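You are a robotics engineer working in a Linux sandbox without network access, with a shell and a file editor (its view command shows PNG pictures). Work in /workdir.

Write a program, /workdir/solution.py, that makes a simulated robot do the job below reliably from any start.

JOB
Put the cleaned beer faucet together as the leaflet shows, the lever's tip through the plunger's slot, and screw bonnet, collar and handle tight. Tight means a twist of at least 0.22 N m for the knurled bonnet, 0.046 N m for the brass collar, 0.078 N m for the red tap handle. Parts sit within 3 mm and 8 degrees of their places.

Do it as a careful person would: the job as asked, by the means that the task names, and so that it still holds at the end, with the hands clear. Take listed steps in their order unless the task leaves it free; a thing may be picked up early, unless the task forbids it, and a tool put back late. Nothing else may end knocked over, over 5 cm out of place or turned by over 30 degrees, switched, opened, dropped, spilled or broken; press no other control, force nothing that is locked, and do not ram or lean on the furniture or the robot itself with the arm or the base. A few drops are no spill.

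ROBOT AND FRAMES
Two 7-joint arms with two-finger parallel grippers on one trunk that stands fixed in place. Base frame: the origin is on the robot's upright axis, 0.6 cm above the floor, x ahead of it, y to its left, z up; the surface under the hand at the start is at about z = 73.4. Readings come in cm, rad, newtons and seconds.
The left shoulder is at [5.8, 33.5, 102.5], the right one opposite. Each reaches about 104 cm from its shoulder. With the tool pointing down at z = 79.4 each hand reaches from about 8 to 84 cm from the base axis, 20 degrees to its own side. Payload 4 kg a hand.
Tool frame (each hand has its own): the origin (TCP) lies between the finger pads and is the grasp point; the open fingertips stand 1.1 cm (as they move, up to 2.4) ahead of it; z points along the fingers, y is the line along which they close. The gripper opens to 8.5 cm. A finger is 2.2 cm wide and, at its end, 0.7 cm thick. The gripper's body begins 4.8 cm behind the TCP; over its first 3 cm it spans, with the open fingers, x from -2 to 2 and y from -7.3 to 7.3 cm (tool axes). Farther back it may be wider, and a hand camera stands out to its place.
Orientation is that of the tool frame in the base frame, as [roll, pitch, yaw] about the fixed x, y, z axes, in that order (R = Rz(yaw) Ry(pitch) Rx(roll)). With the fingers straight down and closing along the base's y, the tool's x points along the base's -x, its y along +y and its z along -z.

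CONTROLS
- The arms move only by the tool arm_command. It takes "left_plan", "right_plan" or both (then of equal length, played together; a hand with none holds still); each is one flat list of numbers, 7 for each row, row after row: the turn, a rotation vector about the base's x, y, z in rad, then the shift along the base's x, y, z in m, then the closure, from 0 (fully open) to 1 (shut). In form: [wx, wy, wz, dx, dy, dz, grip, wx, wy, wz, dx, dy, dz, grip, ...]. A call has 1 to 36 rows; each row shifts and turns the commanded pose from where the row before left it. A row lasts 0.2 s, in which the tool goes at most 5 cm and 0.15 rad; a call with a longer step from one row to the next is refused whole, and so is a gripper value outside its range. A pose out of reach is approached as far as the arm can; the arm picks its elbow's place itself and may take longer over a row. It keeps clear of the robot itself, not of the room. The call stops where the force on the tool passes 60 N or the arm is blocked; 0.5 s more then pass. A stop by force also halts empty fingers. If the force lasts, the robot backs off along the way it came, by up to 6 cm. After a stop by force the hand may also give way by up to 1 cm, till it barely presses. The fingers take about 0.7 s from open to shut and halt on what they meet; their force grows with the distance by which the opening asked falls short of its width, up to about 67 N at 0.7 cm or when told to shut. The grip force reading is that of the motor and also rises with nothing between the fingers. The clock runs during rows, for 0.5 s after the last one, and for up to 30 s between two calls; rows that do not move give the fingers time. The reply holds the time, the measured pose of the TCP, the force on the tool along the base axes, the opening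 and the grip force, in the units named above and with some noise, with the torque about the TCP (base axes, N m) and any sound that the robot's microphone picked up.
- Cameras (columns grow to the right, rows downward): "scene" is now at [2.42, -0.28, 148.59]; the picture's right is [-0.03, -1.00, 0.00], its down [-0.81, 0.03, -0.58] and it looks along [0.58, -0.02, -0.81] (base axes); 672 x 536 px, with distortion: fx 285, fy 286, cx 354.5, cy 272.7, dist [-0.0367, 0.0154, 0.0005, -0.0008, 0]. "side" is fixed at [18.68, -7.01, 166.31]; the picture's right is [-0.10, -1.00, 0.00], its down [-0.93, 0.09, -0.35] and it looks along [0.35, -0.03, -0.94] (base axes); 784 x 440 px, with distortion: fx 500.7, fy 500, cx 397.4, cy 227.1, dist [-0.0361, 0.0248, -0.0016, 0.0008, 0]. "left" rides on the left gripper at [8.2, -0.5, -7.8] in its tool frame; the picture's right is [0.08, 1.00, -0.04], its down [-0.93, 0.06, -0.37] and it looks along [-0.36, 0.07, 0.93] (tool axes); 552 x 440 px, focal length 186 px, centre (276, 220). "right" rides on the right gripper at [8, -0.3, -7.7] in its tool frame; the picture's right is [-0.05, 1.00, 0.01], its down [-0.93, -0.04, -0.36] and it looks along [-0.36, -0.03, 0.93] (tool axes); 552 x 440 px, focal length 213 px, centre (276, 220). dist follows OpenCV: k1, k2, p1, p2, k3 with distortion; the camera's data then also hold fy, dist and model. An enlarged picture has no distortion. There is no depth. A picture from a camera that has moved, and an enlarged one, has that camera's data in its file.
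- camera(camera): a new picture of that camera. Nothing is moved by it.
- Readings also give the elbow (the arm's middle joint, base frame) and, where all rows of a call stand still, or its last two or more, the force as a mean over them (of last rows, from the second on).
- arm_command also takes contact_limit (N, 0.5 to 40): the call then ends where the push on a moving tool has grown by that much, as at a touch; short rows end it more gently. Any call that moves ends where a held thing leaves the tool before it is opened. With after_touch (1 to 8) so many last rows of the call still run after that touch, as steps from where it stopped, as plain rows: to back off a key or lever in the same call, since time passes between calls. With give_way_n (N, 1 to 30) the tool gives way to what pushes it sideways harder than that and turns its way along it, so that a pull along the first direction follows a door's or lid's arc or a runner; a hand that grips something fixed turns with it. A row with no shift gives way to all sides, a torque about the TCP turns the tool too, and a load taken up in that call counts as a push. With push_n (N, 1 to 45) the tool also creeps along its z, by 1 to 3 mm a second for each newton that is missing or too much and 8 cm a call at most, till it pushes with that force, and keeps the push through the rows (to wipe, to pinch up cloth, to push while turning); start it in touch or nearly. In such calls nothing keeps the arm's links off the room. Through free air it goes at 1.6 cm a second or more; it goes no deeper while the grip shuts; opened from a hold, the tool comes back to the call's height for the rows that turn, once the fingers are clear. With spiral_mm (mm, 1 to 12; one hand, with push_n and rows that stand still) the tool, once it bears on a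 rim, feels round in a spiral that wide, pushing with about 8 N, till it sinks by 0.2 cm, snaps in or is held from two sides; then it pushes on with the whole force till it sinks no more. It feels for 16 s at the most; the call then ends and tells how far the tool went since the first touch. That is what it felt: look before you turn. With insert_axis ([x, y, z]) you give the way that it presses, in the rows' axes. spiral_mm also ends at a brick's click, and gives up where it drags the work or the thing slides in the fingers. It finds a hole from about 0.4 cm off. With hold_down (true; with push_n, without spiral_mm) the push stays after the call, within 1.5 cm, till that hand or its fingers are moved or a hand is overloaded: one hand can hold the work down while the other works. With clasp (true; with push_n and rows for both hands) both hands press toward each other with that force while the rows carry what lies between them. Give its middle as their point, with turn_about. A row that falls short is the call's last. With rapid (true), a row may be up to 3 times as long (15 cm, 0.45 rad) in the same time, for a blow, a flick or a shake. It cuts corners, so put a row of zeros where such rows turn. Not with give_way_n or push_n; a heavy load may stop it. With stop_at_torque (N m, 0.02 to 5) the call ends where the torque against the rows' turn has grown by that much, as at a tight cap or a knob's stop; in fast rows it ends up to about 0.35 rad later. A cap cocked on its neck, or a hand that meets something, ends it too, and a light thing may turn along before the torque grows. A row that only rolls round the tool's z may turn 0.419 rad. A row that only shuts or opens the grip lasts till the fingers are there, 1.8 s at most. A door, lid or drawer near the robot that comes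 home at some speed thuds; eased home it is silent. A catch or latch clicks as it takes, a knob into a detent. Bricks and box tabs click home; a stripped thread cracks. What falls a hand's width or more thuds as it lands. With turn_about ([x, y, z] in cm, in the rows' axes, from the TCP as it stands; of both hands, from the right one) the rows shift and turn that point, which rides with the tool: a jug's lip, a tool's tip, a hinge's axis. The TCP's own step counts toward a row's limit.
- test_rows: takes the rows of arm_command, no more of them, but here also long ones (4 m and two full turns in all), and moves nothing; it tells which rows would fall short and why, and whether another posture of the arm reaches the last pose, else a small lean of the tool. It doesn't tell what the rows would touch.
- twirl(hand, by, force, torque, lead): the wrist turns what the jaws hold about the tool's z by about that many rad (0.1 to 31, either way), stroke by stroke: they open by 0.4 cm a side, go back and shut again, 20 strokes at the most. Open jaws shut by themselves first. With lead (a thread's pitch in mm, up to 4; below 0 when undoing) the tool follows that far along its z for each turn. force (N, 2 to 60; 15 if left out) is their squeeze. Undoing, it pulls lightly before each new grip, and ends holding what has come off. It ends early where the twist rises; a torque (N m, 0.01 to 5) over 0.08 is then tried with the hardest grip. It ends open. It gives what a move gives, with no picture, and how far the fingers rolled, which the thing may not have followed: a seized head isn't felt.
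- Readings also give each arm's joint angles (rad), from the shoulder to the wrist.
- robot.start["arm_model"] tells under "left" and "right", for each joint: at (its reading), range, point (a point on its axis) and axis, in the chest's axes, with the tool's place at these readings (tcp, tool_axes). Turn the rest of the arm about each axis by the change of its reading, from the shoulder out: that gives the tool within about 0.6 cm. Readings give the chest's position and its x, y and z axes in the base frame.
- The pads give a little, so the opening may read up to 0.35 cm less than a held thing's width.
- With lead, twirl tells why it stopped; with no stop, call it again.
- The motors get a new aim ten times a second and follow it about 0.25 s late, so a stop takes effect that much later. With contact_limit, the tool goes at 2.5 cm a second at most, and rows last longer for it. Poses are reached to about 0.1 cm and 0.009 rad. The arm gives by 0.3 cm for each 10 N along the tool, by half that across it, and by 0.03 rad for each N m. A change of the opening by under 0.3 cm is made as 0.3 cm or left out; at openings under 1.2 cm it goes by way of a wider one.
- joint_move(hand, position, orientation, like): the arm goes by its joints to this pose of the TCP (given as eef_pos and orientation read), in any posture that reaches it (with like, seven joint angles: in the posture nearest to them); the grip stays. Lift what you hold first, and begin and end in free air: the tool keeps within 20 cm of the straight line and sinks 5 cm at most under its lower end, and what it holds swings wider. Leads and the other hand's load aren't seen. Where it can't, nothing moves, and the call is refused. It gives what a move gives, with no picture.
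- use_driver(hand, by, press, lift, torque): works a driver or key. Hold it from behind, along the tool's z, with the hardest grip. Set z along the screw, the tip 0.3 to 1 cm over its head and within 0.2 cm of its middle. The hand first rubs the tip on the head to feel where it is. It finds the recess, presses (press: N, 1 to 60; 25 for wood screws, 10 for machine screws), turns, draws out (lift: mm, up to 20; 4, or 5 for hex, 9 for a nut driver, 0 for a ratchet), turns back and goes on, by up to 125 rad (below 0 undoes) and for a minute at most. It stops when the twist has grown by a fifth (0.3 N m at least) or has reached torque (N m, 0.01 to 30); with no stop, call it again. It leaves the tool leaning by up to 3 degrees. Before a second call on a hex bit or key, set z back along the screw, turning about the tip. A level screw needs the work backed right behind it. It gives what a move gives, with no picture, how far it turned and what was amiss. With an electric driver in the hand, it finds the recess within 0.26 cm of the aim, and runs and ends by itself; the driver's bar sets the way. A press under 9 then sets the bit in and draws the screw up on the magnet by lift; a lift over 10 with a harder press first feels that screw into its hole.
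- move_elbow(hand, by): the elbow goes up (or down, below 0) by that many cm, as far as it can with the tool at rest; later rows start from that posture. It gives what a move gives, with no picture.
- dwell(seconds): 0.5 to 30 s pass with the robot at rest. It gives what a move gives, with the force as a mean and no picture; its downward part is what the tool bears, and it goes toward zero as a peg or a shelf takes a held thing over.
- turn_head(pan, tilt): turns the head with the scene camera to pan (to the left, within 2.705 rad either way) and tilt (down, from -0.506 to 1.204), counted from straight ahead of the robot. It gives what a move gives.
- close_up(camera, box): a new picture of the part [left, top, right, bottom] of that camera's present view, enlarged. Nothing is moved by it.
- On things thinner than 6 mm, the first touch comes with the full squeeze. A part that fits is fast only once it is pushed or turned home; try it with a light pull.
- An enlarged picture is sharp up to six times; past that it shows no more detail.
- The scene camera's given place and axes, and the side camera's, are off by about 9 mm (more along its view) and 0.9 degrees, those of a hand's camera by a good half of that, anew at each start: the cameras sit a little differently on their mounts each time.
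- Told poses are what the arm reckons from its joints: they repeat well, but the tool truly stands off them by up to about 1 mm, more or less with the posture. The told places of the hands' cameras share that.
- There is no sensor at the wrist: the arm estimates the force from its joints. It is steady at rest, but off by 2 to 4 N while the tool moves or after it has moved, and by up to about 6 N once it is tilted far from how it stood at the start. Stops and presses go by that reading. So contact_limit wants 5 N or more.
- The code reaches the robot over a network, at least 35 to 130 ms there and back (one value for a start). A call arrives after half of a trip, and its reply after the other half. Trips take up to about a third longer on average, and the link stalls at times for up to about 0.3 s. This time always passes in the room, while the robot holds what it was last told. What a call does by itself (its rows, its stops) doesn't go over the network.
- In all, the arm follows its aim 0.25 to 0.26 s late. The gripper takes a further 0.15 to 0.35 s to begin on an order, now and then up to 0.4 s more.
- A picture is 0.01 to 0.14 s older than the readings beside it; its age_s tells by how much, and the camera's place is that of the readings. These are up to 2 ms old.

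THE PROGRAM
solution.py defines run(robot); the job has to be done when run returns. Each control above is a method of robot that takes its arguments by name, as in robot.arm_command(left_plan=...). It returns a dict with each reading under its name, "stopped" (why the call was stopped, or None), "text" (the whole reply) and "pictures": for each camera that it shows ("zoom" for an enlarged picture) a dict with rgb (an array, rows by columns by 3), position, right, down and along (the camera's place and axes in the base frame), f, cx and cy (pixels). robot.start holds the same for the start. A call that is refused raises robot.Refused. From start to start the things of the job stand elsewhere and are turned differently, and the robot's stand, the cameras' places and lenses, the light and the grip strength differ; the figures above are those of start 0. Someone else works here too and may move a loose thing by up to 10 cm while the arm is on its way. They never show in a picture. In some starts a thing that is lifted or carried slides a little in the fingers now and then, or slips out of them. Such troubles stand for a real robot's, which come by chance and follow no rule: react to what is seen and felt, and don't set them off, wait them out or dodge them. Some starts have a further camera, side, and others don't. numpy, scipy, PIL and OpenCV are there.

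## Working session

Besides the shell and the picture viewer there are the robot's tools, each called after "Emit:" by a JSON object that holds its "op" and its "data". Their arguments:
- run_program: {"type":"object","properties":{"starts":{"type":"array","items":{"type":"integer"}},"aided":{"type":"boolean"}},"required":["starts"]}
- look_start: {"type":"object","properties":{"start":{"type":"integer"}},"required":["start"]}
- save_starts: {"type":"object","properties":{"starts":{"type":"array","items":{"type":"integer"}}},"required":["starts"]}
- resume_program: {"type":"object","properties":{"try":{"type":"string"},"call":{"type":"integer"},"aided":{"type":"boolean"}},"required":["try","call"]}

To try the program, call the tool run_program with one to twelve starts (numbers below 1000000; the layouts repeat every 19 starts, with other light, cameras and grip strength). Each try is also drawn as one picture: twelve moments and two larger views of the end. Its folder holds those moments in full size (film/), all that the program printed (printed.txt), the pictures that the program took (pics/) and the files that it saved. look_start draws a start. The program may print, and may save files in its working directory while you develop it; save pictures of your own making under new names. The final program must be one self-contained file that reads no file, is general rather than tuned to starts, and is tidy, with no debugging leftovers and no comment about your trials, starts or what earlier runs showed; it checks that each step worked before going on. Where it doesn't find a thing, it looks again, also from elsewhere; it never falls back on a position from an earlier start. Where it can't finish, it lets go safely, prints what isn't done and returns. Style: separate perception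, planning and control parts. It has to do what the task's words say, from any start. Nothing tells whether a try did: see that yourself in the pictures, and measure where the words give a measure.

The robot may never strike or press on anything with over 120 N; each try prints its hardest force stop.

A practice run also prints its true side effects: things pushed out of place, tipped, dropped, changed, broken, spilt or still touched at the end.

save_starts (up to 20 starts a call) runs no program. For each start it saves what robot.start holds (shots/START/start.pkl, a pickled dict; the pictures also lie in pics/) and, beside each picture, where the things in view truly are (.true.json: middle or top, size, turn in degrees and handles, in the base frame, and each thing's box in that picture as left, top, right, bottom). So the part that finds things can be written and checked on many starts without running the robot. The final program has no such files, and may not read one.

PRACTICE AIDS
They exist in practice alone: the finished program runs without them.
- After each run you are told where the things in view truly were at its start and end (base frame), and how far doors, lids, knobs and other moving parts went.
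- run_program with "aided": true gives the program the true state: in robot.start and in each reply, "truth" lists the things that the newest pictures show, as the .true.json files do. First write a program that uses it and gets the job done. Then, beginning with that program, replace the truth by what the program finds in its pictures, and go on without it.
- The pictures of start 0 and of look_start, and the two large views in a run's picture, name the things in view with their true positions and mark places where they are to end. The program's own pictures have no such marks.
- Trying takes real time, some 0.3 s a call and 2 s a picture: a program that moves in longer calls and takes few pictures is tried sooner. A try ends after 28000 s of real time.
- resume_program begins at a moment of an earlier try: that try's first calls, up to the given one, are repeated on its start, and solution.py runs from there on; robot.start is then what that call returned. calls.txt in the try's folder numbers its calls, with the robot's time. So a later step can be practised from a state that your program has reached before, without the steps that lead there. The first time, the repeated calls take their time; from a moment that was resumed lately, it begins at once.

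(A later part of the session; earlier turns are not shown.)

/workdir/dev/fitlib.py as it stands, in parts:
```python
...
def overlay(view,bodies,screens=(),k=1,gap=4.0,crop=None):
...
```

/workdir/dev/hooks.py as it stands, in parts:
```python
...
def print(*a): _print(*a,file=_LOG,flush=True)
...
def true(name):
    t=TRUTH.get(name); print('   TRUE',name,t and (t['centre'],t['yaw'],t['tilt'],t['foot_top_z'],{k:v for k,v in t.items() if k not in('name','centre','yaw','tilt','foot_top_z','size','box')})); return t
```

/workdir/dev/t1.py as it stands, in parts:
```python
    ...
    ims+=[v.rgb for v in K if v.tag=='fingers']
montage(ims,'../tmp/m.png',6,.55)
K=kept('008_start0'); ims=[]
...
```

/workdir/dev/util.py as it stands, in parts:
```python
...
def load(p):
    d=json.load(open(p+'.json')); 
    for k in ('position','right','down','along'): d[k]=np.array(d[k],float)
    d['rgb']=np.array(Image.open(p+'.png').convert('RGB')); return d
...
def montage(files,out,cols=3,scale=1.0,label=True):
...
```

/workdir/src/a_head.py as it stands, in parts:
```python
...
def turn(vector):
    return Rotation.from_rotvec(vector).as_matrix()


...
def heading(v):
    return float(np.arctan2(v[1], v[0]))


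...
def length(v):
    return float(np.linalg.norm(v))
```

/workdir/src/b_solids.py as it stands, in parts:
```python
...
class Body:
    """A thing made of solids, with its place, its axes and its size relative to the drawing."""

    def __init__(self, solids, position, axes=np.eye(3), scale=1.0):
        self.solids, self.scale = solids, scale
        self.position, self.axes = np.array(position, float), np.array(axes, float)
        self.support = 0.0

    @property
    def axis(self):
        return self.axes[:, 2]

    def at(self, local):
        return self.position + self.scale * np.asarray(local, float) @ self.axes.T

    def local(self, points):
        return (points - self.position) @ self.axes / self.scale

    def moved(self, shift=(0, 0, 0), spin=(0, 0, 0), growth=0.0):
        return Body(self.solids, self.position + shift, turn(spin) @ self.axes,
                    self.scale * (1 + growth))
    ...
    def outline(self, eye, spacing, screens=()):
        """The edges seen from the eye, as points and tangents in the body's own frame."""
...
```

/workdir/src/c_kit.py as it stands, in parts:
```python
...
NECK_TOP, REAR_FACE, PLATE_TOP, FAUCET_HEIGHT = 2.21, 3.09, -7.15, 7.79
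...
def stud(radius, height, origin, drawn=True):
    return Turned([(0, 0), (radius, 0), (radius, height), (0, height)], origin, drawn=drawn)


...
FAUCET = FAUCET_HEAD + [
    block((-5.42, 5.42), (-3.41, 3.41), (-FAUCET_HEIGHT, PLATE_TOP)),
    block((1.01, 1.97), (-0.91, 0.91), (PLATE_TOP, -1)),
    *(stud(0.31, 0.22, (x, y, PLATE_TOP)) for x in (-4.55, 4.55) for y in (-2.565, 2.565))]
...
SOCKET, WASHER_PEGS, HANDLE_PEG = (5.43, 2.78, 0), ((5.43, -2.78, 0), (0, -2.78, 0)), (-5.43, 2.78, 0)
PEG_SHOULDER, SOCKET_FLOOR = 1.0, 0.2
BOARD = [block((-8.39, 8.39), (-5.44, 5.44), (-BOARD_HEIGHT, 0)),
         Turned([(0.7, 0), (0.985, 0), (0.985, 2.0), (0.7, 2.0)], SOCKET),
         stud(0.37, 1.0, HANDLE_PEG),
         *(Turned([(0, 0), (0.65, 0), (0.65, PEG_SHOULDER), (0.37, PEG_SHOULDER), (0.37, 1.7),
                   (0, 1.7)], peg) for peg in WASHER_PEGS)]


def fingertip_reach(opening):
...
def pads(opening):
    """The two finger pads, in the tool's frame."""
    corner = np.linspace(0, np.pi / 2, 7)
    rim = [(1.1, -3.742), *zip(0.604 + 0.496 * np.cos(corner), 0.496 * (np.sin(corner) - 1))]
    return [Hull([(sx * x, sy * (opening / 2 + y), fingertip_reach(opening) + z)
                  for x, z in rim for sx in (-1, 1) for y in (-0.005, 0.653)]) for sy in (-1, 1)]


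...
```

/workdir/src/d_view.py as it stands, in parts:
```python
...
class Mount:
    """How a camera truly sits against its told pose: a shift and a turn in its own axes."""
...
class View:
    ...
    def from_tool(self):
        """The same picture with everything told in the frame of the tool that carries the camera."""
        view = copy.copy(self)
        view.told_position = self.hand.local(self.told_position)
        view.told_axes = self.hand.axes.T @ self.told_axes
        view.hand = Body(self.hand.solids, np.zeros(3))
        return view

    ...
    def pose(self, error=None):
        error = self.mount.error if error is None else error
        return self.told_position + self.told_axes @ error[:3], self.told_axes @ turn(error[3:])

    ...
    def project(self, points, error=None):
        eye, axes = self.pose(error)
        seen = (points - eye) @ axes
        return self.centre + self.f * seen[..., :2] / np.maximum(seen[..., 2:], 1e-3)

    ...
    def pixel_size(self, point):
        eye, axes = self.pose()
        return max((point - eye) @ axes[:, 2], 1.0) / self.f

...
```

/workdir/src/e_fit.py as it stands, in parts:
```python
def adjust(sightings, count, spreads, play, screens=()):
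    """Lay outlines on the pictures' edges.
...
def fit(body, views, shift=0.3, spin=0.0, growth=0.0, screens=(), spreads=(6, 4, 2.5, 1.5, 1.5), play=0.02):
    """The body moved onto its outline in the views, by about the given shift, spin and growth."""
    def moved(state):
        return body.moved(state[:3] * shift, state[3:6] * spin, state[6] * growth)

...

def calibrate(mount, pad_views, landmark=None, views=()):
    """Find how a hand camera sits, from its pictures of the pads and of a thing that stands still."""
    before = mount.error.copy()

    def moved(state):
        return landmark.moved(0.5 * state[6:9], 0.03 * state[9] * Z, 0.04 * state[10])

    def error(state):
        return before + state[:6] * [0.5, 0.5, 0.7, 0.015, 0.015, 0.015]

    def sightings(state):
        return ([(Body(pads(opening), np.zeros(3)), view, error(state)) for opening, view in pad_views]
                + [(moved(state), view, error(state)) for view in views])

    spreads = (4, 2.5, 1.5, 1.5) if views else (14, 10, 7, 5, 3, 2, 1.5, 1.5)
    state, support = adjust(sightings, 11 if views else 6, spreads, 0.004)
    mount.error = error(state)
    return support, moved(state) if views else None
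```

```bash
cd /workdir && cat > src/f_search.py <<'EOF'
BEARINGS = 12


def edge_maps(view, shrink):
    """For each edge direction, a reduced picture of where such an edge is near."""
    if shrink not in view.edge_maps:
        small = cv2.resize(view.tone, None, fx=1 / shrink, fy=1 / shrink, interpolation=cv2.INTER_AREA)
        slope = (cv2.Scharr(small, -1, 1, 0) + 1j * cv2.Scharr(small, -1, 0, 1)) / 32
        doubled = (slope ** 2).sum(axis=2)
        doubled /= abs(doubled) + max(9 * np.median(abs(doubled)), 0.03)
        maps = np.array([cv2.dilate(np.maximum((doubled * np.exp(-2j * angle)).real, 0) ** 3, np.ones((3, 3)))
                         for angle in np.arange(BEARINGS) * np.pi / BEARINGS], np.float32)
        maps = ndimage.gaussian_filter(maps - 0.5 * np.roll(maps, BEARINGS // 2, axis=0), (0, 0.7, 0.7))
        view.edge_maps[shrink] = np.pad(maps, ((0, 0), (1, 1), (1, 1)))
    return view.edge_maps[shrink]


def match(body, offsets, view, cell, screens=()):
    """How well the body's outline lies on the view's edges, for each of the offsets."""
    points, tangents = body.outline(view.eye, 1.6 * cell, screens)
    if len(points) < 8:
        return np.zeros(len(offsets))
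    shrink = max(1.0, round(2 * cell / view.pixel_size(body.position)) / 2)
    maps = edge_maps(view, shrink)
    along = view.project(body.at(points + 0.01 * tangents)) - view.project(body.at(points))
    bearing = np.round(np.arctan2(-along[:, 0], along[:, 1]) * BEARINGS / np.pi).astype(int) % BEARINGS
    eye, axes = view.pose()
    x, y, z = (np.float32(offsets @ axis)[:, None] + np.float32((body.at(points) - eye) @ axis)
               for axis in axes.T)
    zoom, centre = np.float32(view.f / shrink) / np.maximum(z, 1), (view.centre + 0.5) / shrink + 1
    columns = np.clip(x * zoom + np.float32(centre[0]), 0, maps.shape[2] - 1).astype(np.int32)
    rows = np.clip(y * zoom + np.float32(centre[1]), 0, maps.shape[1] - 1).astype(np.int32)
    weights = np.linalg.norm(along, axis=1)
    return maps[bearing, rows, columns] @ np.float32(weights / weights.sum())


def grid(cell, reach):
    """Offsets `cell` apart, up to `reach` either way along x, y and z."""
    steps = [cell * np.arange(-round(r / cell), round(r / cell) + 1) for r in reach]
    return np.stack(np.meshgrid(*steps), axis=-1).reshape(-1, 3)


def search(guesses, views, cell, reach, count=1, apart=1.5, screens=()):
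    """The best few placings of the guessed bodies, each shifted by up to `reach`."""
    offsets, found = grid(cell, reach), []
    for guess in guesses:
        scores = np.mean([match(guess, offsets, view, cell, screens) for view in views], axis=0)
        for _ in range(min(count, 3)):
            best = scores.argmax()
            found.append(guess.moved(offsets[best]))
            found[-1].support = float(scores[best])
            scores[np.linalg.norm(offsets - offsets[best], axis=1) < apart] = -1
    kept = []
    for body in sorted(found, key=lambda body: -body.support):
        if len(kept) < count and all(length(body.position - other.position) >= apart for other in kept):
            kept.append(body)
    return kept


def yaws(count):
    return [turn(Z * yaw) for yaw in np.arange(count) * 2 * np.pi / count]


EOF
cat > dev/t2.py <<'EOF'
from fitlib import *
import time,json
def truths(s):
    T={}
    for f in glob.glob(f'/workdir/shots/{s}/pics/*.true.json'):
        d=json.load(open(f)); d=d if isinstance(d,list) else d.get('things',d)
        for t in d: T[t['name']]=t
    return T
if __name__=='__main__':
  ims=[];out={}
  for s in range(int(sys.argv[1]),20,2):
    V=[v for v in kept('00[67]_start%d'%s) if v.tag=='survey']; T=truths(s); t0=time.time(); res={}
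    for name,S,z,cell in (('faucet',FAUCET,FAUCET_HEIGHT,.4),('board',BOARD,.8,.55)):
        c=[]
        for v,y in zip(V,(27,-27)):
            for b in search([Body(S,[60,y,74+z],A) for A in yaws(48)],[v],cell,(24,32,0),3):
                f=fit(b,[v],[.5,.5,0],[0,0,.06],.05,spreads=(4,3,2,1.5,1.5)); c.append((b.support,f,v))
        c.sort(key=lambda a:-a[1].support-a[0]); b=c[0][1]; res[name]=b
        print(s,name,b.position,'%.0f s%.2f'%(np.degrees(heading(b.axes[:,0])),b.scale),[(round(a[0],2),round(a[1].support,2)) for a in c[:4]],(T['drying board']['centre'],T['drying board']['yaw']) if name=='board' and 'drying board' in T else '','%.1fs'%(time.time()-t0),flush=True)
EOF
cd dev; export OMP_NUM_THREADS=1 OPENBLAS_NUM_THREADS=1; (python3 t2.py 0 > ../tmp/a.txt & python3 t2.py 1 > ../tmp/b.txt; wait); sort -n ../tmp/a.txt ../tmp/b.txt; grep -E "START|leaflet" ../layouts.txt | cut -c1-90 | paste - - | head -30
```

```text
0 board [47.668 11.438 74.8  ] -68 s1.00 [(0.36, 0.4), (0.36, 0.33), (0.28, 0.36), (0.33, 0.3)] ([49.4, 11.2, 74.7], -69.0) 10.3s
0 faucet [ 55.491 -12.449  81.79 ] -89 s0.99 [(0.41, 0.86), (0.31, 0.25), (0.29, 0.23), (0.28, 0.21)]  7.9s
1 board [51.18  15.077 74.8  ] -51 s0.98 [(0.45, 0.54), (0.35, 0.28), (0.35, 0.24), (0.35, 0.22)] ([49.8, 14.6, 74.6], -50.0) 10.2s
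1 faucet [64.53  -3.205 81.79 ] -78 s0.97 [(0.39, 0.68), (0.3, 0.22), (0.29, 0.2), (0.3, 0.18)]  7.8s
2 board [48.559 17.842 74.8  ] -98 s0.99 [(0.45, 0.34), (0.4, 0.29), (0.39, 0.29), (0.33, 0.26)] ([48.4, 19.1, 75.1], -95.0) 9.6s
2 faucet [58.974 -4.887 81.79 ] -98 s0.99 [(0.43, 0.86), (0.37, 0.33), (0.34, 0.18), (0.31, 0.2)]  7.2s
3 board [59.64  -9.848 74.8  ] -140 s1.01 [(0.46, 0.48), (0.4, 0.45), (0.36, 0.23), (0.21, 0.14)] ([60.6, -8.4, 74.8], -136.0) 9.7s
3 faucet [ 58.302 -28.102  81.79 ] -101 s1.03 [(0.37, 0.82), (0.31, 0.25), (0.3, 0.22), (0.18, 0.18)]  7.2s
4 board [68.531 14.968 74.8  ] -99 s1.03 [(0.4, 0.36), (0.33, 0.36), (0.37, 0.27), (0.32, 0.31)] ([68.3, 16.6, 76.1], -99.0) 9.8s
4 faucet [62.825 -2.627 81.79 ] -95 s1.05 [(0.4, 0.65), (0.34, 0.3), (0.32, 0.25), (0.32, 0.23)]  7.4s
5 board [66.652  5.752 74.8  ] -46 s0.96 [(0.46, 0.72), (0.44, 0.33), (0.39, 0.31), (0.37, 0.23)] ([67.8, 4.4, 75.1], -46.0) 9.9s
5 faucet [57.881 -6.421 81.79 ] -95 s0.96 [(0.43, 0.84), (0.39, 0.26), (0.3, 0.32), (0.32, 0.29)]  7.5s
6 board [51.309  7.354 74.8  ] -69 s1.01 [(0.45, 0.32), (0.38, 0.33), (0.34, 0.29), (0.42, 0.2)] ([51.3, 7.3, 76.2], -71.0) 9.0s
6 faucet [63.489 -9.208 81.79 ] -88 s1.06 [(0.4, 0.78), (0.36, 0.33), (0.3, 0.28), (0.31, 0.2)]  6.7s
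7 board [57.328 15.733 74.8  ] -75 s0.95 [(0.44, 0.75), (0.37, 0.29), (0.41, 0.22), (0.32, 0.29)] ([57.9, 15.2, 76.2], -75.0) 9.0s
7 faucet [57.812 -0.858 81.79 ] -96 s0.96 [(0.37, 0.73), (0.35, 0.26), (0.29, 0.25), (0.29, 0.24)]  6.8s
8 board [55.844 34.411 74.8  ] -81 s1.04 [(0.46, 0.43), (0.41, 0.34), (0.39, 0.26), (0.39, 0.22)] ([56.7, 33.6, 75.2], -81.0) 9.5s
8 faucet [66.209 12.542 81.79 ] 180 s0.97 [(0.37, 0.31), (0.36, 0.23), (0.29, 0.24), (0.33, 0.17)]  7.2s
9 board [57.207 20.854 74.8  ] -127 s1.01 [(0.46, 0.25), (0.4, 0.31), (0.36, 0.23), (0.27, 0.28)] ([58.1, 21.5, 75.9], -124.0) 9.4s
9 faucet [62.065 -4.064 81.79 ] -97 s0.99 [(0.4, 0.48), (0.34, 0.17), (0.33, 0.17), (0.31, 0.17)]  7.2s
10 board [55.316 25.909 74.8  ] -80 s0.91 [(0.42, 0.75), (0.44, 0.27), (0.38, 0.28), (0.38, 0.26)] ([56.7, 27.2, 75.4], -79.0) 9.6s
10 faucet [58.706 -1.884 81.79 ] -96 s0.94 [(0.38, 0.67), (0.29, 0.3), (0.28, 0.27), (0.32, 0.21)]  7.3s
11 board [70.719 10.037 74.8  ] -73 s1.04 [(0.51, 0.38), (0.44, 0.28), (0.43, 0.28), (0.41, 0.25)] ([70.1, 11.0, 75.8], -73.0) 9.6s
11 faucet [ 65.23  -13.148  81.79 ] -105 s0.98 [(0.41, 0.48), (0.38, 0.34), (0.34, 0.21), (0.34, 0.18)]  7.2s
12 board [61.976 13.285 74.8  ] -113 s0.96 [(0.42, 0.44), (0.41, 0.41), (0.44, 0.33), (0.39, 0.38)] ([63.7, 12.7, 75.0], -111.0) 9.3s
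12 faucet [63.28  -4.625 81.79 ] -99 s0.96 [(0.39, 0.69), (0.33, 0.4), (0.34, 0.25), (0.33, 0.25)]  6.9s
13 board [40.767 19.861 74.8  ] -120 s0.99 [(0.47, 0.33), (0.36, 0.36), (0.37, 0.33), (0.38, 0.28)] ([42.6, 19.5, 75.0], -122.0) 9.3s
13 faucet [55.84  -3.908 81.79 ] -81 s1.03 [(0.37, 0.67), (0.31, 0.3), (0.31, 0.25), (0.31, 0.25)]  7.0s
14 board [48.918  0.61  74.8  ] -133 s1.02 [(0.4, 0.63), (0.32, 0.6), (0.42, 0.34), (0.38, 0.3)] ([50.6, 1.4, 75.1], -133.0) 9.3s
14 faucet [ 55.663 -23.611  81.79 ] -104 s1.00 [(0.41, 0.64), (0.34, 0.32), (0.3, 0.22), (0.33, 0.14)]  7.0s
15 board [54.378  4.8   74.8  ] -89 s1.01 [(0.43, 0.67), (0.35, 0.26), (0.29, 0.27), (0.35, 0.15)] ([54.3, 4.3, 76.0], -89.0) 9.2s
15 faucet [ 65.677 -14.072  81.79 ] -95 s1.01 [(0.42, 0.67), (0.34, 0.33), (0.34, 0.21), (0.31, 0.18)]  7.0s
16 board [66.82   3.182 74.8  ] 111 s0.98 [(0.33, 0.43), (0.34, 0.4), (0.27, 0.32), (0.35, 0.24)] ([68.8, 2.5, 75.8], -71.0) 9.0s
16 faucet [ 58.322 -21.886  81.79 ] -103 s1.00 [(0.42, 0.83), (0.35, 0.27), (0.3, 0.24), (0.27, 0.15)]  6.8s
17 board [48.838 20.456 74.8  ] -59 s1.01 [(0.51, 0.63), (0.4, 0.39), (0.43, 0.3), (0.39, 0.27)] ([49.3, 19.8, 75.5], -58.0) 9.5s
17 faucet [54.417 -5.434 81.79 ] -84 s1.01 [(0.47, 0.86), (0.34, 0.31), (0.37, 0.26), (0.34, 0.24)]  7.2s
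18 board [48.537 26.513 74.8  ] -62 s0.98 [(0.38, 0.39), (0.39, 0.34), (0.3, 0.36), (0.35, 0.31)] ([48.9, 28.5, 74.4], -63.0) 8.9s
18 faucet [62.212  7.206 81.79 ] -82 s0.99 [(0.32, 0.61), (0.34, 0.25), (0.31, 0.15), (0.28, 0.18)]  6.8s
19 board [50.252 10.682 74.8  ] -69 s1.00 [(0.35, 0.45), (0.43, 0.36), (0.41, 0.36), (0.4, 0.35)] ([49.4, 11.2, 74.7], -69.0) 9.2s
19 faucet [ 57.364 -13.297  81.79 ] -96 s1.00 [(0.41, 0.6), (0.32, 0.33), (0.29, 0.22), (0.3, 0.2)]  7.0s
START 0 ['scene', 'right', 'left', 'side'] [42.48, 17.68, 107.89] [50.55, -20.07, 103.36] 	   faucet leaflet         [82.7, -1.8, 87.2] [43.7, 20.0, 27.6] -78.0 0 [73.3, 101.0] 
START 1 ['scene', 'right', 'left', 'side'] [47.79, 25.87, 101.36] [43.53, -14.76, 110.0] [	START 2 ['scene', 'right', 'left', 'side'] [47.63, 26.16, 105.54] [44.07, -13.06, 111.21] 
START 3 ['scene', 'right', 'left', 'side'] [37.56, 2.28, 110.92] [48.5, -49.07, 105.9] [-0	START 4 ['scene', 'right', 'left', 'side'] [46.48, 28.12, 103.15] [42.4, -17.8, 110.38] [-
START 5 ['scene', 'right', 'left', 'side'] [44.91, 9.88, 106.01] [42.23, -18.19, 110.62] [	START 6 ['scene', 'right', 'left', 'side'] [50.37, 20.39, 103.61] [43.55, -14.77, 110.88] 
START 7 ['scene', 'right', 'left', 'side'] [46.69, 27.83, 109.61] [50.05, -21.21, 103.05] 	START 8 ['scene', 'right', 'left', 'side'] [49.46, 47.86, 107.69] [37.47, -3.27, 108.17] [
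START 9 ['scene', 'right', 'left', 'side'] [46.12, 28.65, 103.01] [52.92, -12.38, 102.74] 	   faucet leaflet         [93.0, -5.6, 87.5] [41.2, 18.9, 26.0] -103.0 0 [74.4, 100.5] 
START 10 ['scene', 'right', 'left', 'side'] [51.31, 36.0, 102.68] [44.71, -10.71, 112.59] 	START 11 ['scene', 'right', 'left', 'side'] [42.39, 17.91, 112.73] [51.42, -17.58, 103.8] 
   faucet leaflet         [89.7, -20.0, 87.1] [40.6, 18.6, 25.7] -110.0 0 [74.3, 100.0] 	START 12 ['scene', 'right', 'left', 'side'] [49.22, 23.03, 103.82] [51.63, -16.84, 103.94]
START 13 ['scene', 'right', 'left', 'side'] [43.71, 32.33, 107.19] [37.08, -6.41, 112.77] 	START 14 ['scene', 'right', 'left', 'side'] [44.7, 11.09, 106.15] [46.35, -28.34, 105.05] 
START 15 ['scene', 'right', 'left', 'side'] [43.93, 13.55, 111.32] [40.15, -22.46, 110.08]	START 16 ['scene', 'right', 'left', 'side'] [45.11, 8.93, 104.85] [44.26, -31.53, 108.82] 
START 17 ['scene', 'right', 'left', 'side'] [44.81, 30.77, 105.68] [43.96, -13.31, 105.53]	   faucet leaflet         [81.1, -17.5, 88.2] [44.5, 20.4, 28.1] -93.0 0 [74.1, 102.2] 
START 18 ['scene', 'right', 'left', 'side'] [47.67, 40.75, 106.47] [45.1, -8.94, 111.56] [	START 19 ['scene', 'right', 'left', 'side'] [49.04, 23.45, 102.72] [48.27, -25.12, 106.61]
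```

```bash
cd /workdir/dev && cat > t3.py <<'EOF'
from fitlib import *
ims=[]
for s,i in ((8,0),(2,0),(18,0)):
    v=[v for v in kept('00[67]_start%d'%s) if v.tag=='survey'][i]; print(v.pixel_size(np.array([60,10,75])),v.grain)
    m=edge_maps(v,3.5); ims.append(v.rgb)
    ims.append(cv2.resize(np.uint8(255*np.clip(np.stack([m[0],m[4],m[8]],-1)+.5*m[6][...,None]*[0,1,1],0,1)),None,fx=3.5,fy=3.5,interpolation=0))
montage(ims[::2]+ims[1::2],'../tmp/m.png',3,.95)
EOF
python3 t3.py
```

```text
0.0932281214929211 0.03330044448375702
0.09188391362880177 0.059251729398965836
0.09296193721809785 0.043572552502155304
```

View /workdir/tmp/m.png

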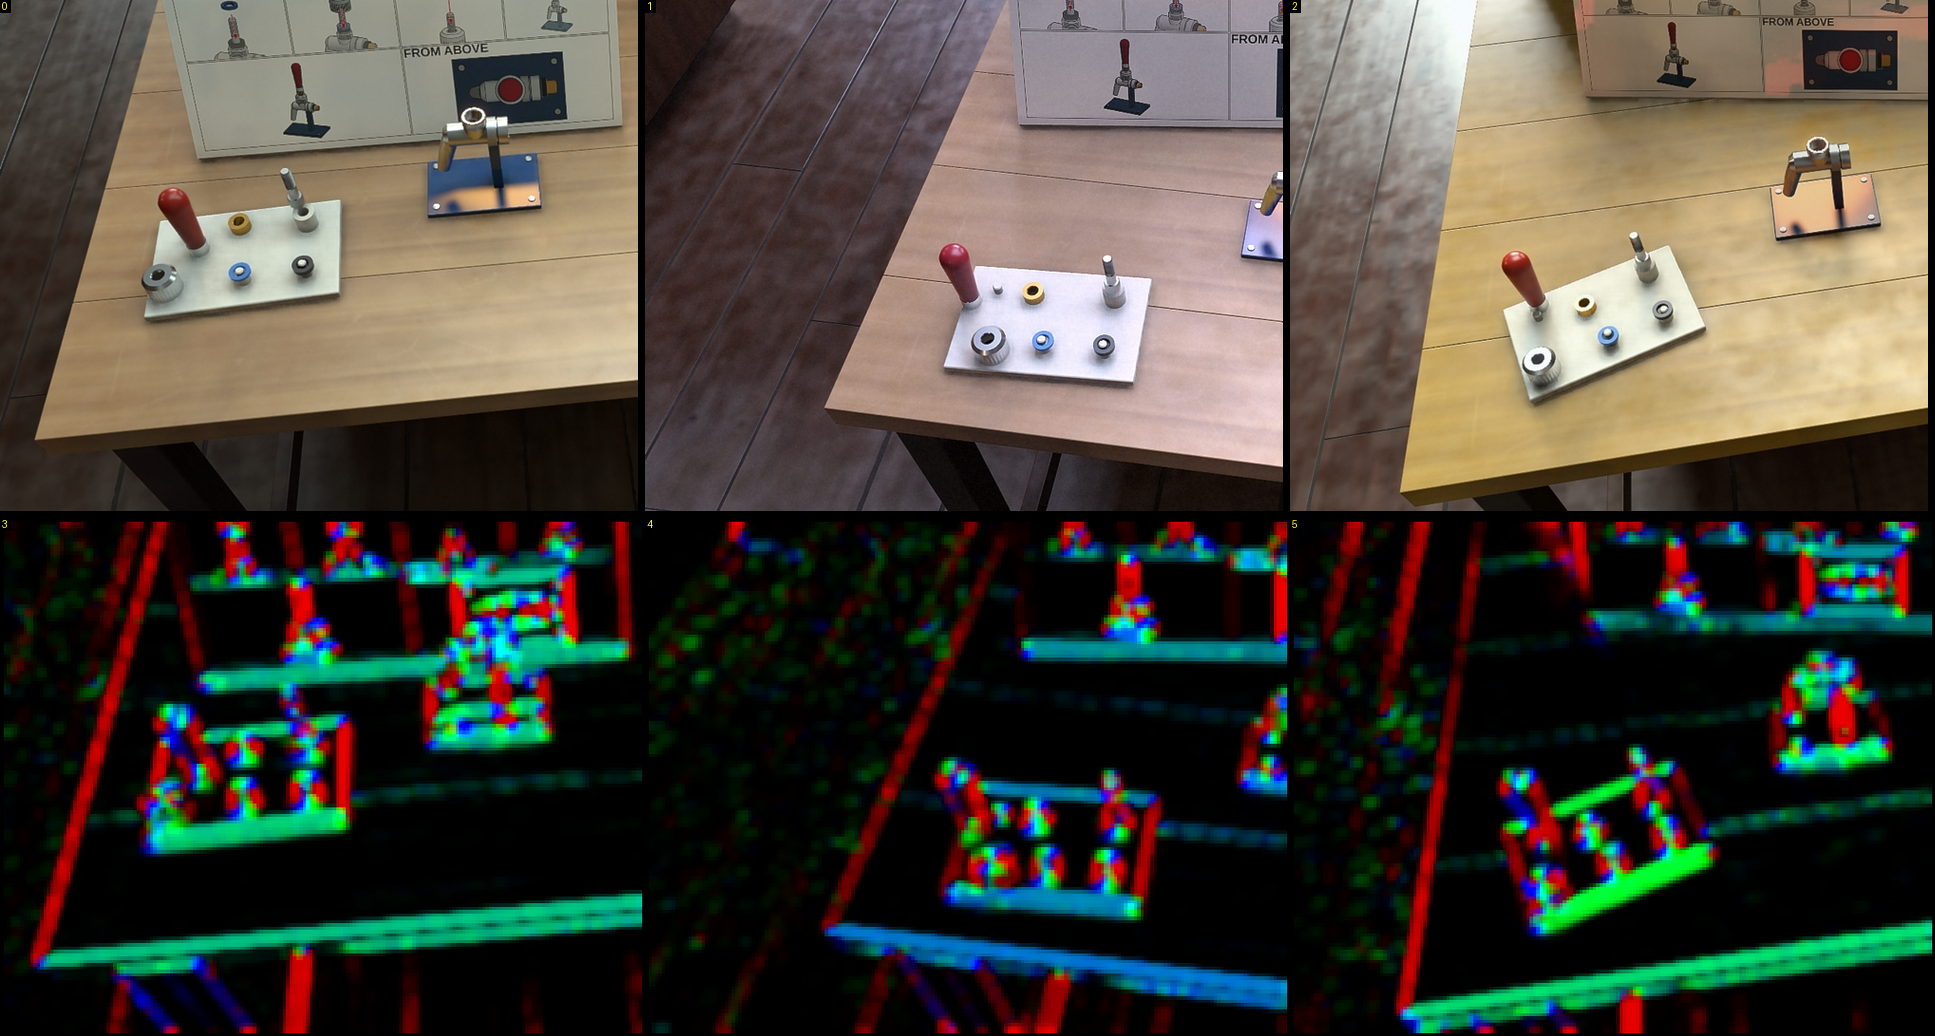

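```bash
cd /workdir && cat > src/f_search.py <<'EOF'
BEARINGS = 12


def edge_maps(view, shrink):
    """For each edge direction, a reduced picture of where such an edge is near."""
    if shrink not in view.edge_maps:
        if 0 not in view.edge_maps:
            slope = (cv2.Scharr(view.tone, -1, 1, 0) + 1j * cv2.Scharr(view.tone, -1, 0, 1)) / 32
            doubled = (slope ** 2).sum(axis=2)
            doubled /= abs(doubled) + max(16 * view.grain ** 2, 0.03)
            view.edge_maps[0] = [np.float32(np.maximum((doubled * np.exp(-2j * angle)).real, 0) ** 3)
                                 for angle in np.arange(BEARINGS) * np.pi / BEARINGS]
        near = cv2.getStructuringElement(cv2.MORPH_ELLIPSE, (2 * int(0.7 * shrink) + 1,) * 2)
        maps = np.array([cv2.resize(cv2.dilate(cv2.blur(edges, (3, 3)), near), None, fx=1 / shrink,
                                    fy=1 / shrink, interpolation=cv2.INTER_AREA)
                         for edges in view.edge_maps[0]])
        view.edge_maps[shrink] = np.pad(maps - 0.5 * maps.mean(axis=0), ((0, 0), (1, 1), (1, 1)))
    return view.edge_maps[shrink]


def match(body, offsets, view, cell):
    """How well the body's outline lies on the view's edges, for each of the offsets."""
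    points, tangents = body.outline(view.eye, body.extent / 14)
    shrink = max(1, round(cell / view.pixel_size(body.position)))
    maps = edge_maps(view, shrink)
    along = view.project(body.at(points + 0.01 * tangents)) - view.project(body.at(points))
    bearing = np.round(np.arctan2(-along[:, 0], along[:, 1]) * BEARINGS / np.pi).astype(int) % BEARINGS
    eye, axes = view.pose()
    x, y, z = (np.float32(offsets @ axis)[:, None] + np.float32((body.at(points) - eye) @ axis)
               for axis in axes.T)
    zoom, centre = np.float32(view.f / shrink) / np.maximum(z, 1), (view.centre + 0.5) / shrink + 1
    columns = np.clip(x * zoom + np.float32(centre[0]), 0, maps.shape[2] - 1).astype(np.int32)
    rows = np.clip(y * zoom + np.float32(centre[1]), 0, maps.shape[1] - 1).astype(np.int32)
    weights = np.linalg.norm(along, axis=1)
    return maps[bearing, rows, columns] @ np.float32(weights / max(weights.sum(), 1e-6))


def grid(cell, reach):
    """Offsets `cell` apart, up to `reach` either way along x, y and z."""
    steps = [cell * np.arange(-round(r / cell), round(r / cell) + 1) for r in reach]
    return np.stack(np.meshgrid(*steps), axis=-1).reshape(-1, 3)


def best_distinct(bodies, count):
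    kept = []
    for body in sorted(bodies, key=lambda body: -body.support):
        if len(kept) < count and not any(
                length(body.position - other.position) < body.extent / 4
                and length(body.axes - other.axes) < 0.6 for other in kept):
            kept.append(body)
    return kept


def slide(guesses, views, cell, reach, peaks=1):
    """Each guess shifted, by up to `reach`, to where it matches the views best."""
    offsets, found = grid(cell, reach), []
    for guess in guesses:
        scores = np.mean([match(guess, offsets, view, cell) for view in views], axis=0)
        for _ in range(peaks):
            best = scores.argmax()
            found.append(guess.moved(offsets[best]))
            found[-1].support = float(scores[best])
            scores[np.linalg.norm(offsets - offsets[best], axis=1) < guess.extent / 2] = -1
    return found


def search(guesses, views, cell, reach, yaw_step=0.0, growth=0.0, count=4, screens=()):
    """The best few placings of the guesses, from coarse to fine, each fitted to its outline."""
    free = np.sign(reach)
    beam = best_distinct(slide(guesses, views, cell, reach, peaks=3), 5 * count)
    variants = [body.moved(spin=Z * yaw, growth=more) for body in beam
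                for yaw in {-yaw_step / 3, 0, yaw_step / 3} for more in {-growth, 0, growth}]
    beam = best_distinct(slide(variants, views, cell / 2.5, 1.6 * cell * free), count)
    first = max(cell / 2.5 / views[0].pixel_size(beam[0].position), 2)
    spreads = np.geomspace(first, 1.5, 4)
    return best_distinct([fit(body, views, cell * free, Z * yaw_step / 2, growth / 2, screens, spreads)
                          for body in beam], count)


def yaws(count):
    return [turn(Z * yaw) for yaw in np.arange(count) * 2 * np.pi / count]


EOF
python3 - <<'EOF'
s=open('/workdir/src/b_solids.py').read()
s=s.replace('''    def at(self, local):''','''    @property
    def extent(self):
        return max(solid.radius for solid in self.solids)

    def at(self, local):''')
open('/workdir/src/b_solids.py','w').write(s)
s=open('/workdir/src/c_kit.py').read()
s=s.replace('''for peg in WASHER_PEGS)]
''','''for peg in WASHER_PEGS)]
LOADED_BOARD = BOARD + [stud(0.941, 0.4, peg + Z * PEG_SHOULDER) for peg in WASHER_PEGS]
''')
open('/workdir/src/c_kit.py','w').write(s)
s=open('/workdir/dev/t2.py').read()
s=s.replace("('board',BOARD,.8,.55)","('board',LOADED_BOARD,.8,.7)").replace("FAUCET_HEIGHT,.4","FAUCET_HEIGHT,.55")
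s=s.replace("""yaws(48)],[v],cell,(24,32,0),3):
                f=fit(b,[v],[.5,.5,0],[0,0,.06],.05,spreads=(4,3,2,1.5,1.5)); c.append((b.support,f,v))""","""yaws(40)],[v],cell,(24,32,0),np.pi/20,.045): c.append((0,b,v))""").replace("(round(a[0],2),round(a[1].support,2))","round(a[1].support,2)")
open('/workdir/dev/t2.py','w').write(s)
EOF
cd dev; export OMP_NUM_THREADS=1 OPENBLAS_NUM_THREADS=1; (python3 t2.py 0 > ../tmp/a.txt & python3 t2.py 1 > ../tmp/b.txt; wait); sort -k2,2 -k1,1n ../tmp/a.txt ../tmp/b.txt
```

```text
0 board [48.055 11.45  74.8  ] -69 s0.99 [0.75, 0.46, 0.38, 0.35] ([49.4, 11.2, 74.7], -69.0) 9.0s
1 board [51.458 14.98  74.8  ] -51 s0.95 [0.65, 0.38, 0.27, 0.27] ([49.8, 14.6, 74.6], -50.0) 8.4s
2 board [48.922 17.929 74.8  ] -95 s0.99 [0.64, 0.31, 0.31, 0.31] ([48.4, 19.1, 75.1], -95.0) 8.8s
3 board [59.82  -9.772 74.8  ] -136 s1.02 [0.78, 0.45, 0.41, 0.39] ([60.6, -8.4, 74.8], -136.0) 8.5s
4 board [69.284 15.036 74.8  ] -99 s1.07 [0.75, 0.4, 0.34, 0.32] ([68.3, 16.6, 76.1], -99.0) 8.6s
5 board [66.668  5.729 74.8  ] -46 s0.96 [0.75, 0.47, 0.37, 0.37] ([67.8, 4.4, 75.1], -46.0) 8.6s
6 board [52.028  7.02  74.8  ] -71 s1.07 [0.65, 0.37, 0.35, 0.34] ([51.3, 7.3, 76.2], -71.0) 8.5s
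7 board [57.326 15.733 74.8  ] -75 s0.95 [0.77, 0.49, 0.36, 0.31] ([57.9, 15.2, 76.2], -75.0) 8.5s
8 board [56.19  34.472 74.8  ] -81 s1.05 [0.62, 0.42, 0.36, 0.35] ([56.7, 33.6, 75.2], -81.0) 9.5s
9 board [58.059 21.587 74.8  ] -124 s1.08 [0.58, 0.42, 0.4, 0.3] ([58.1, 21.5, 75.9], -124.0) 9.1s
10 board [55.301 25.906 74.8  ] -80 s0.91 [0.79, 0.44, 0.38, 0.33] ([56.7, 27.2, 75.4], -79.0) 8.3s
11 board [70.839 10.35  74.8  ] -73 s1.08 [0.74, 0.41, 0.41, 0.33] ([70.1, 11.0, 75.8], -73.0) 8.5s
12 board [62.169 13.366 74.8  ] -112 s0.94 [0.69, 0.42, 0.42, 0.39] ([63.7, 12.7, 75.0], -111.0) 9.3s
13 board [41.61  19.949 74.8  ] -121 s1.04 [0.6, 0.4, 0.37, 0.36] ([42.6, 19.5, 75.0], -122.0) 9.0s
14 board [48.912  0.609 74.8  ] -133 s1.02 [0.68, 0.66, 0.34, 0.34] ([50.6, 1.4, 75.1], -133.0) 7.8s
15 board [54.388  4.783 74.8  ] -88 s1.01 [0.68, 0.59, 0.42, 0.4] ([54.3, 4.3, 76.0], -89.0) 8.3s
16 board [67.126  2.372 74.8  ] -70 s0.98 [0.8, 0.79, 0.49, 0.4] ([68.8, 2.5, 75.8], -71.0) 8.3s
17 board [48.841 20.455 74.8  ] -59 s1.01 [0.65, 0.45, 0.37, 0.33] ([49.3, 19.8, 75.5], -58.0) 8.1s
18 board [49.232 26.644 74.8  ] -62 s0.95 [0.65, 0.42, 0.33, 0.29] ([48.9, 28.5, 74.4], -63.0) 8.5s
19 board [49.768 10.585 74.8  ] -68 s0.99 [0.71, 0.42, 0.35, 0.35] ([49.4, 11.2, 74.7], -69.0) 8.8s
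0 faucet [ 55.506 -12.444  81.79 ] -89 s1.00 [0.85, 0.58, 0.38, 0.35]  6.0s
1 faucet [64.587 -3.209 81.79 ] -81 s0.95 [0.85, 0.6, 0.4, 0.36]  5.8s
2 faucet [58.992 -4.882 81.79 ] -98 s0.99 [0.86, 0.6, 0.36, 0.32]  5.8s
3 faucet [ 58.319 -28.11   81.79 ] -102 s1.03 [0.82, 0.57, 0.36, 0.31]  5.7s
4 faucet [63.056 -2.595 81.79 ] -95 s1.07 [0.84, 0.57, 0.52, 0.46]  5.9s
5 faucet [57.865 -6.423 81.79 ] -95 s0.95 [0.85, 0.64, 0.36, 0.34]  5.9s
6 faucet [63.494 -9.21  81.79 ] -87 s1.06 [0.8, 0.54, 0.38, 0.38]  5.8s
7 faucet [57.796 -0.854 81.79 ] -95 s0.95 [0.84, 0.8, 0.59, 0.59]  5.9s
8 faucet [65.77  12.628 81.79 ] -84 s1.05 [0.84, 0.63, 0.45, 0.35]  6.8s
9 faucet [62.93  -3.995 81.79 ] -97 s1.06 [0.61, 0.38, 0.36, 0.35]  6.3s
10 faucet [58.675 -1.828 81.79 ] -93 s0.96 [0.72, 0.45, 0.45, 0.43]  5.7s
11 faucet [ 66.094 -13.195  81.79 ] -105 s1.06 [0.84, 0.58, 0.36, 0.33]  5.7s
12 faucet [63.459 -4.718 81.79 ] -99 s0.93 [0.84, 0.61, 0.38, 0.27]  6.3s
13 faucet [56.082 -3.838 81.79 ] -81 s1.06 [0.81, 0.51, 0.39, 0.35]  6.0s
14 faucet [ 55.955 -23.644  81.79 ] -104 s1.04 [0.69, 0.54, 0.34, 0.27]  5.3s
15 faucet [ 65.742 -14.091  81.79 ] -92 s1.00 [0.81, 0.57, 0.42, 0.36]  5.8s
16 faucet [ 58.336 -21.893  81.79 ] -103 s1.00 [0.83, 0.55, 0.41, 0.32]  5.7s
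17 faucet [54.411 -5.436 81.79 ] -84 s1.01 [0.86, 0.59, 0.41, 0.37]  5.5s
18 faucet [62.312  7.217 81.79 ] -80 s0.95 [0.78, 0.58, 0.35, 0.33]  6.1s
19 faucet [ 57.397 -13.292  81.79 ] -89 s1.00 [0.84, 0.58, 0.36, 0.31]  6.3s
```

```bash
cd /workdir && python3 - <<'EOF'
s=open('src/e_fit.py').read()
s=s[:s.index("def calibrate")]+'''def calibrate(mount, pad_views):
    """Find how a hand camera sits from its pictures of the pads, given as (opening, view)."""
    def error(state):
        return mount.error + state * [0.5, 0.5, 0.7, 0.015, 0.015, 0.015]

    def sightings(state):
        return [(Body(pads(opening), np.zeros(3)), view.from_tool(), error(state))
                for opening, view in pad_views]

    offsets = grid(0.08, (1.3, 1.3, 1.5))
    scores = sum(match(body, offsets, view, 0.08) for body, view, _ in sightings(0))
    mount.error[:3] -= offsets[scores.argmax()] @ pad_views[0][1].from_tool().told_axes
    state, support = adjust(sightings, 6, (6, 4, 3, 2, 1.5, 1.5), 0.004)
    mount.error = error(state)
    return support


'''
open('src/e_fit.py','w').write(s)
EOF
cd dev; cat > t4.py <<'EOF'
from fitlib import *
import time
ims=[]
for s in range(20):
    K=kept('00[67]_start%d'%s)
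    for side in ('left','right'):
        V=[v for v in K if v.tag=='fingers' and v.side==side]; m=Mount(); t=time.time()
        for v in V: v.mount=m
        sup=calibrate(m,[(v.width,v) for v in V]); print(s,side,m.error[:3],np.degrees(m.error[3:]),'%.2f %.1fs'%(sup,time.time()-t),[v.width for v in V])
        ims.append((sup,[overlay(v.from_tool(),[Body(pads(v.width),np.zeros(3))]) for v in V]))
ims.sort(key=lambda a:a[0]); montage(sum([a[1] for a in ims[:2]+ims[-1:]],[]),'../tmp/m.png',3,1)
EOF
python3 t4.py
```

```text
Traceback (most recent call last):
  File "/workdir/dev/t4.py", line 9, in <module>
    sup=calibrate(m,[(v.width,v) for v in V]); print(s,side,m.error[:3],np.degrees(m.error[3:]),'%.2f %.1fs'%(sup,time.time()-t),[v.width for v in V])
  File "/workdir/src/e_fit.py", line 56, in calibrate
    scores = sum(match(body, offsets, view, 0.08) for body, view, _ in sightings(0))
                                                                       ~~~~~~~~~^^^
  File "/workdir/src/e_fit.py", line 52, in sightings
    return [(Body(pads(opening), np.zeros(3)), view.from_tool(), error(state))
                                                                 ~~~~~^^^^^^^
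  File "/workdir/src/e_fit.py", line 49, in error
    return mount.error + state * [0.5, 0.5, 0.7, 0.015, 0.015, 0.015]
           ~~~~~~~~~~~~^~~~~~~~~~~~~~~~~~~~~~~~~~~~~~~~~~~~~~~~~~~~~~
ValueError: operands could not be broadcast together with shapes (6,) (0,) 
```

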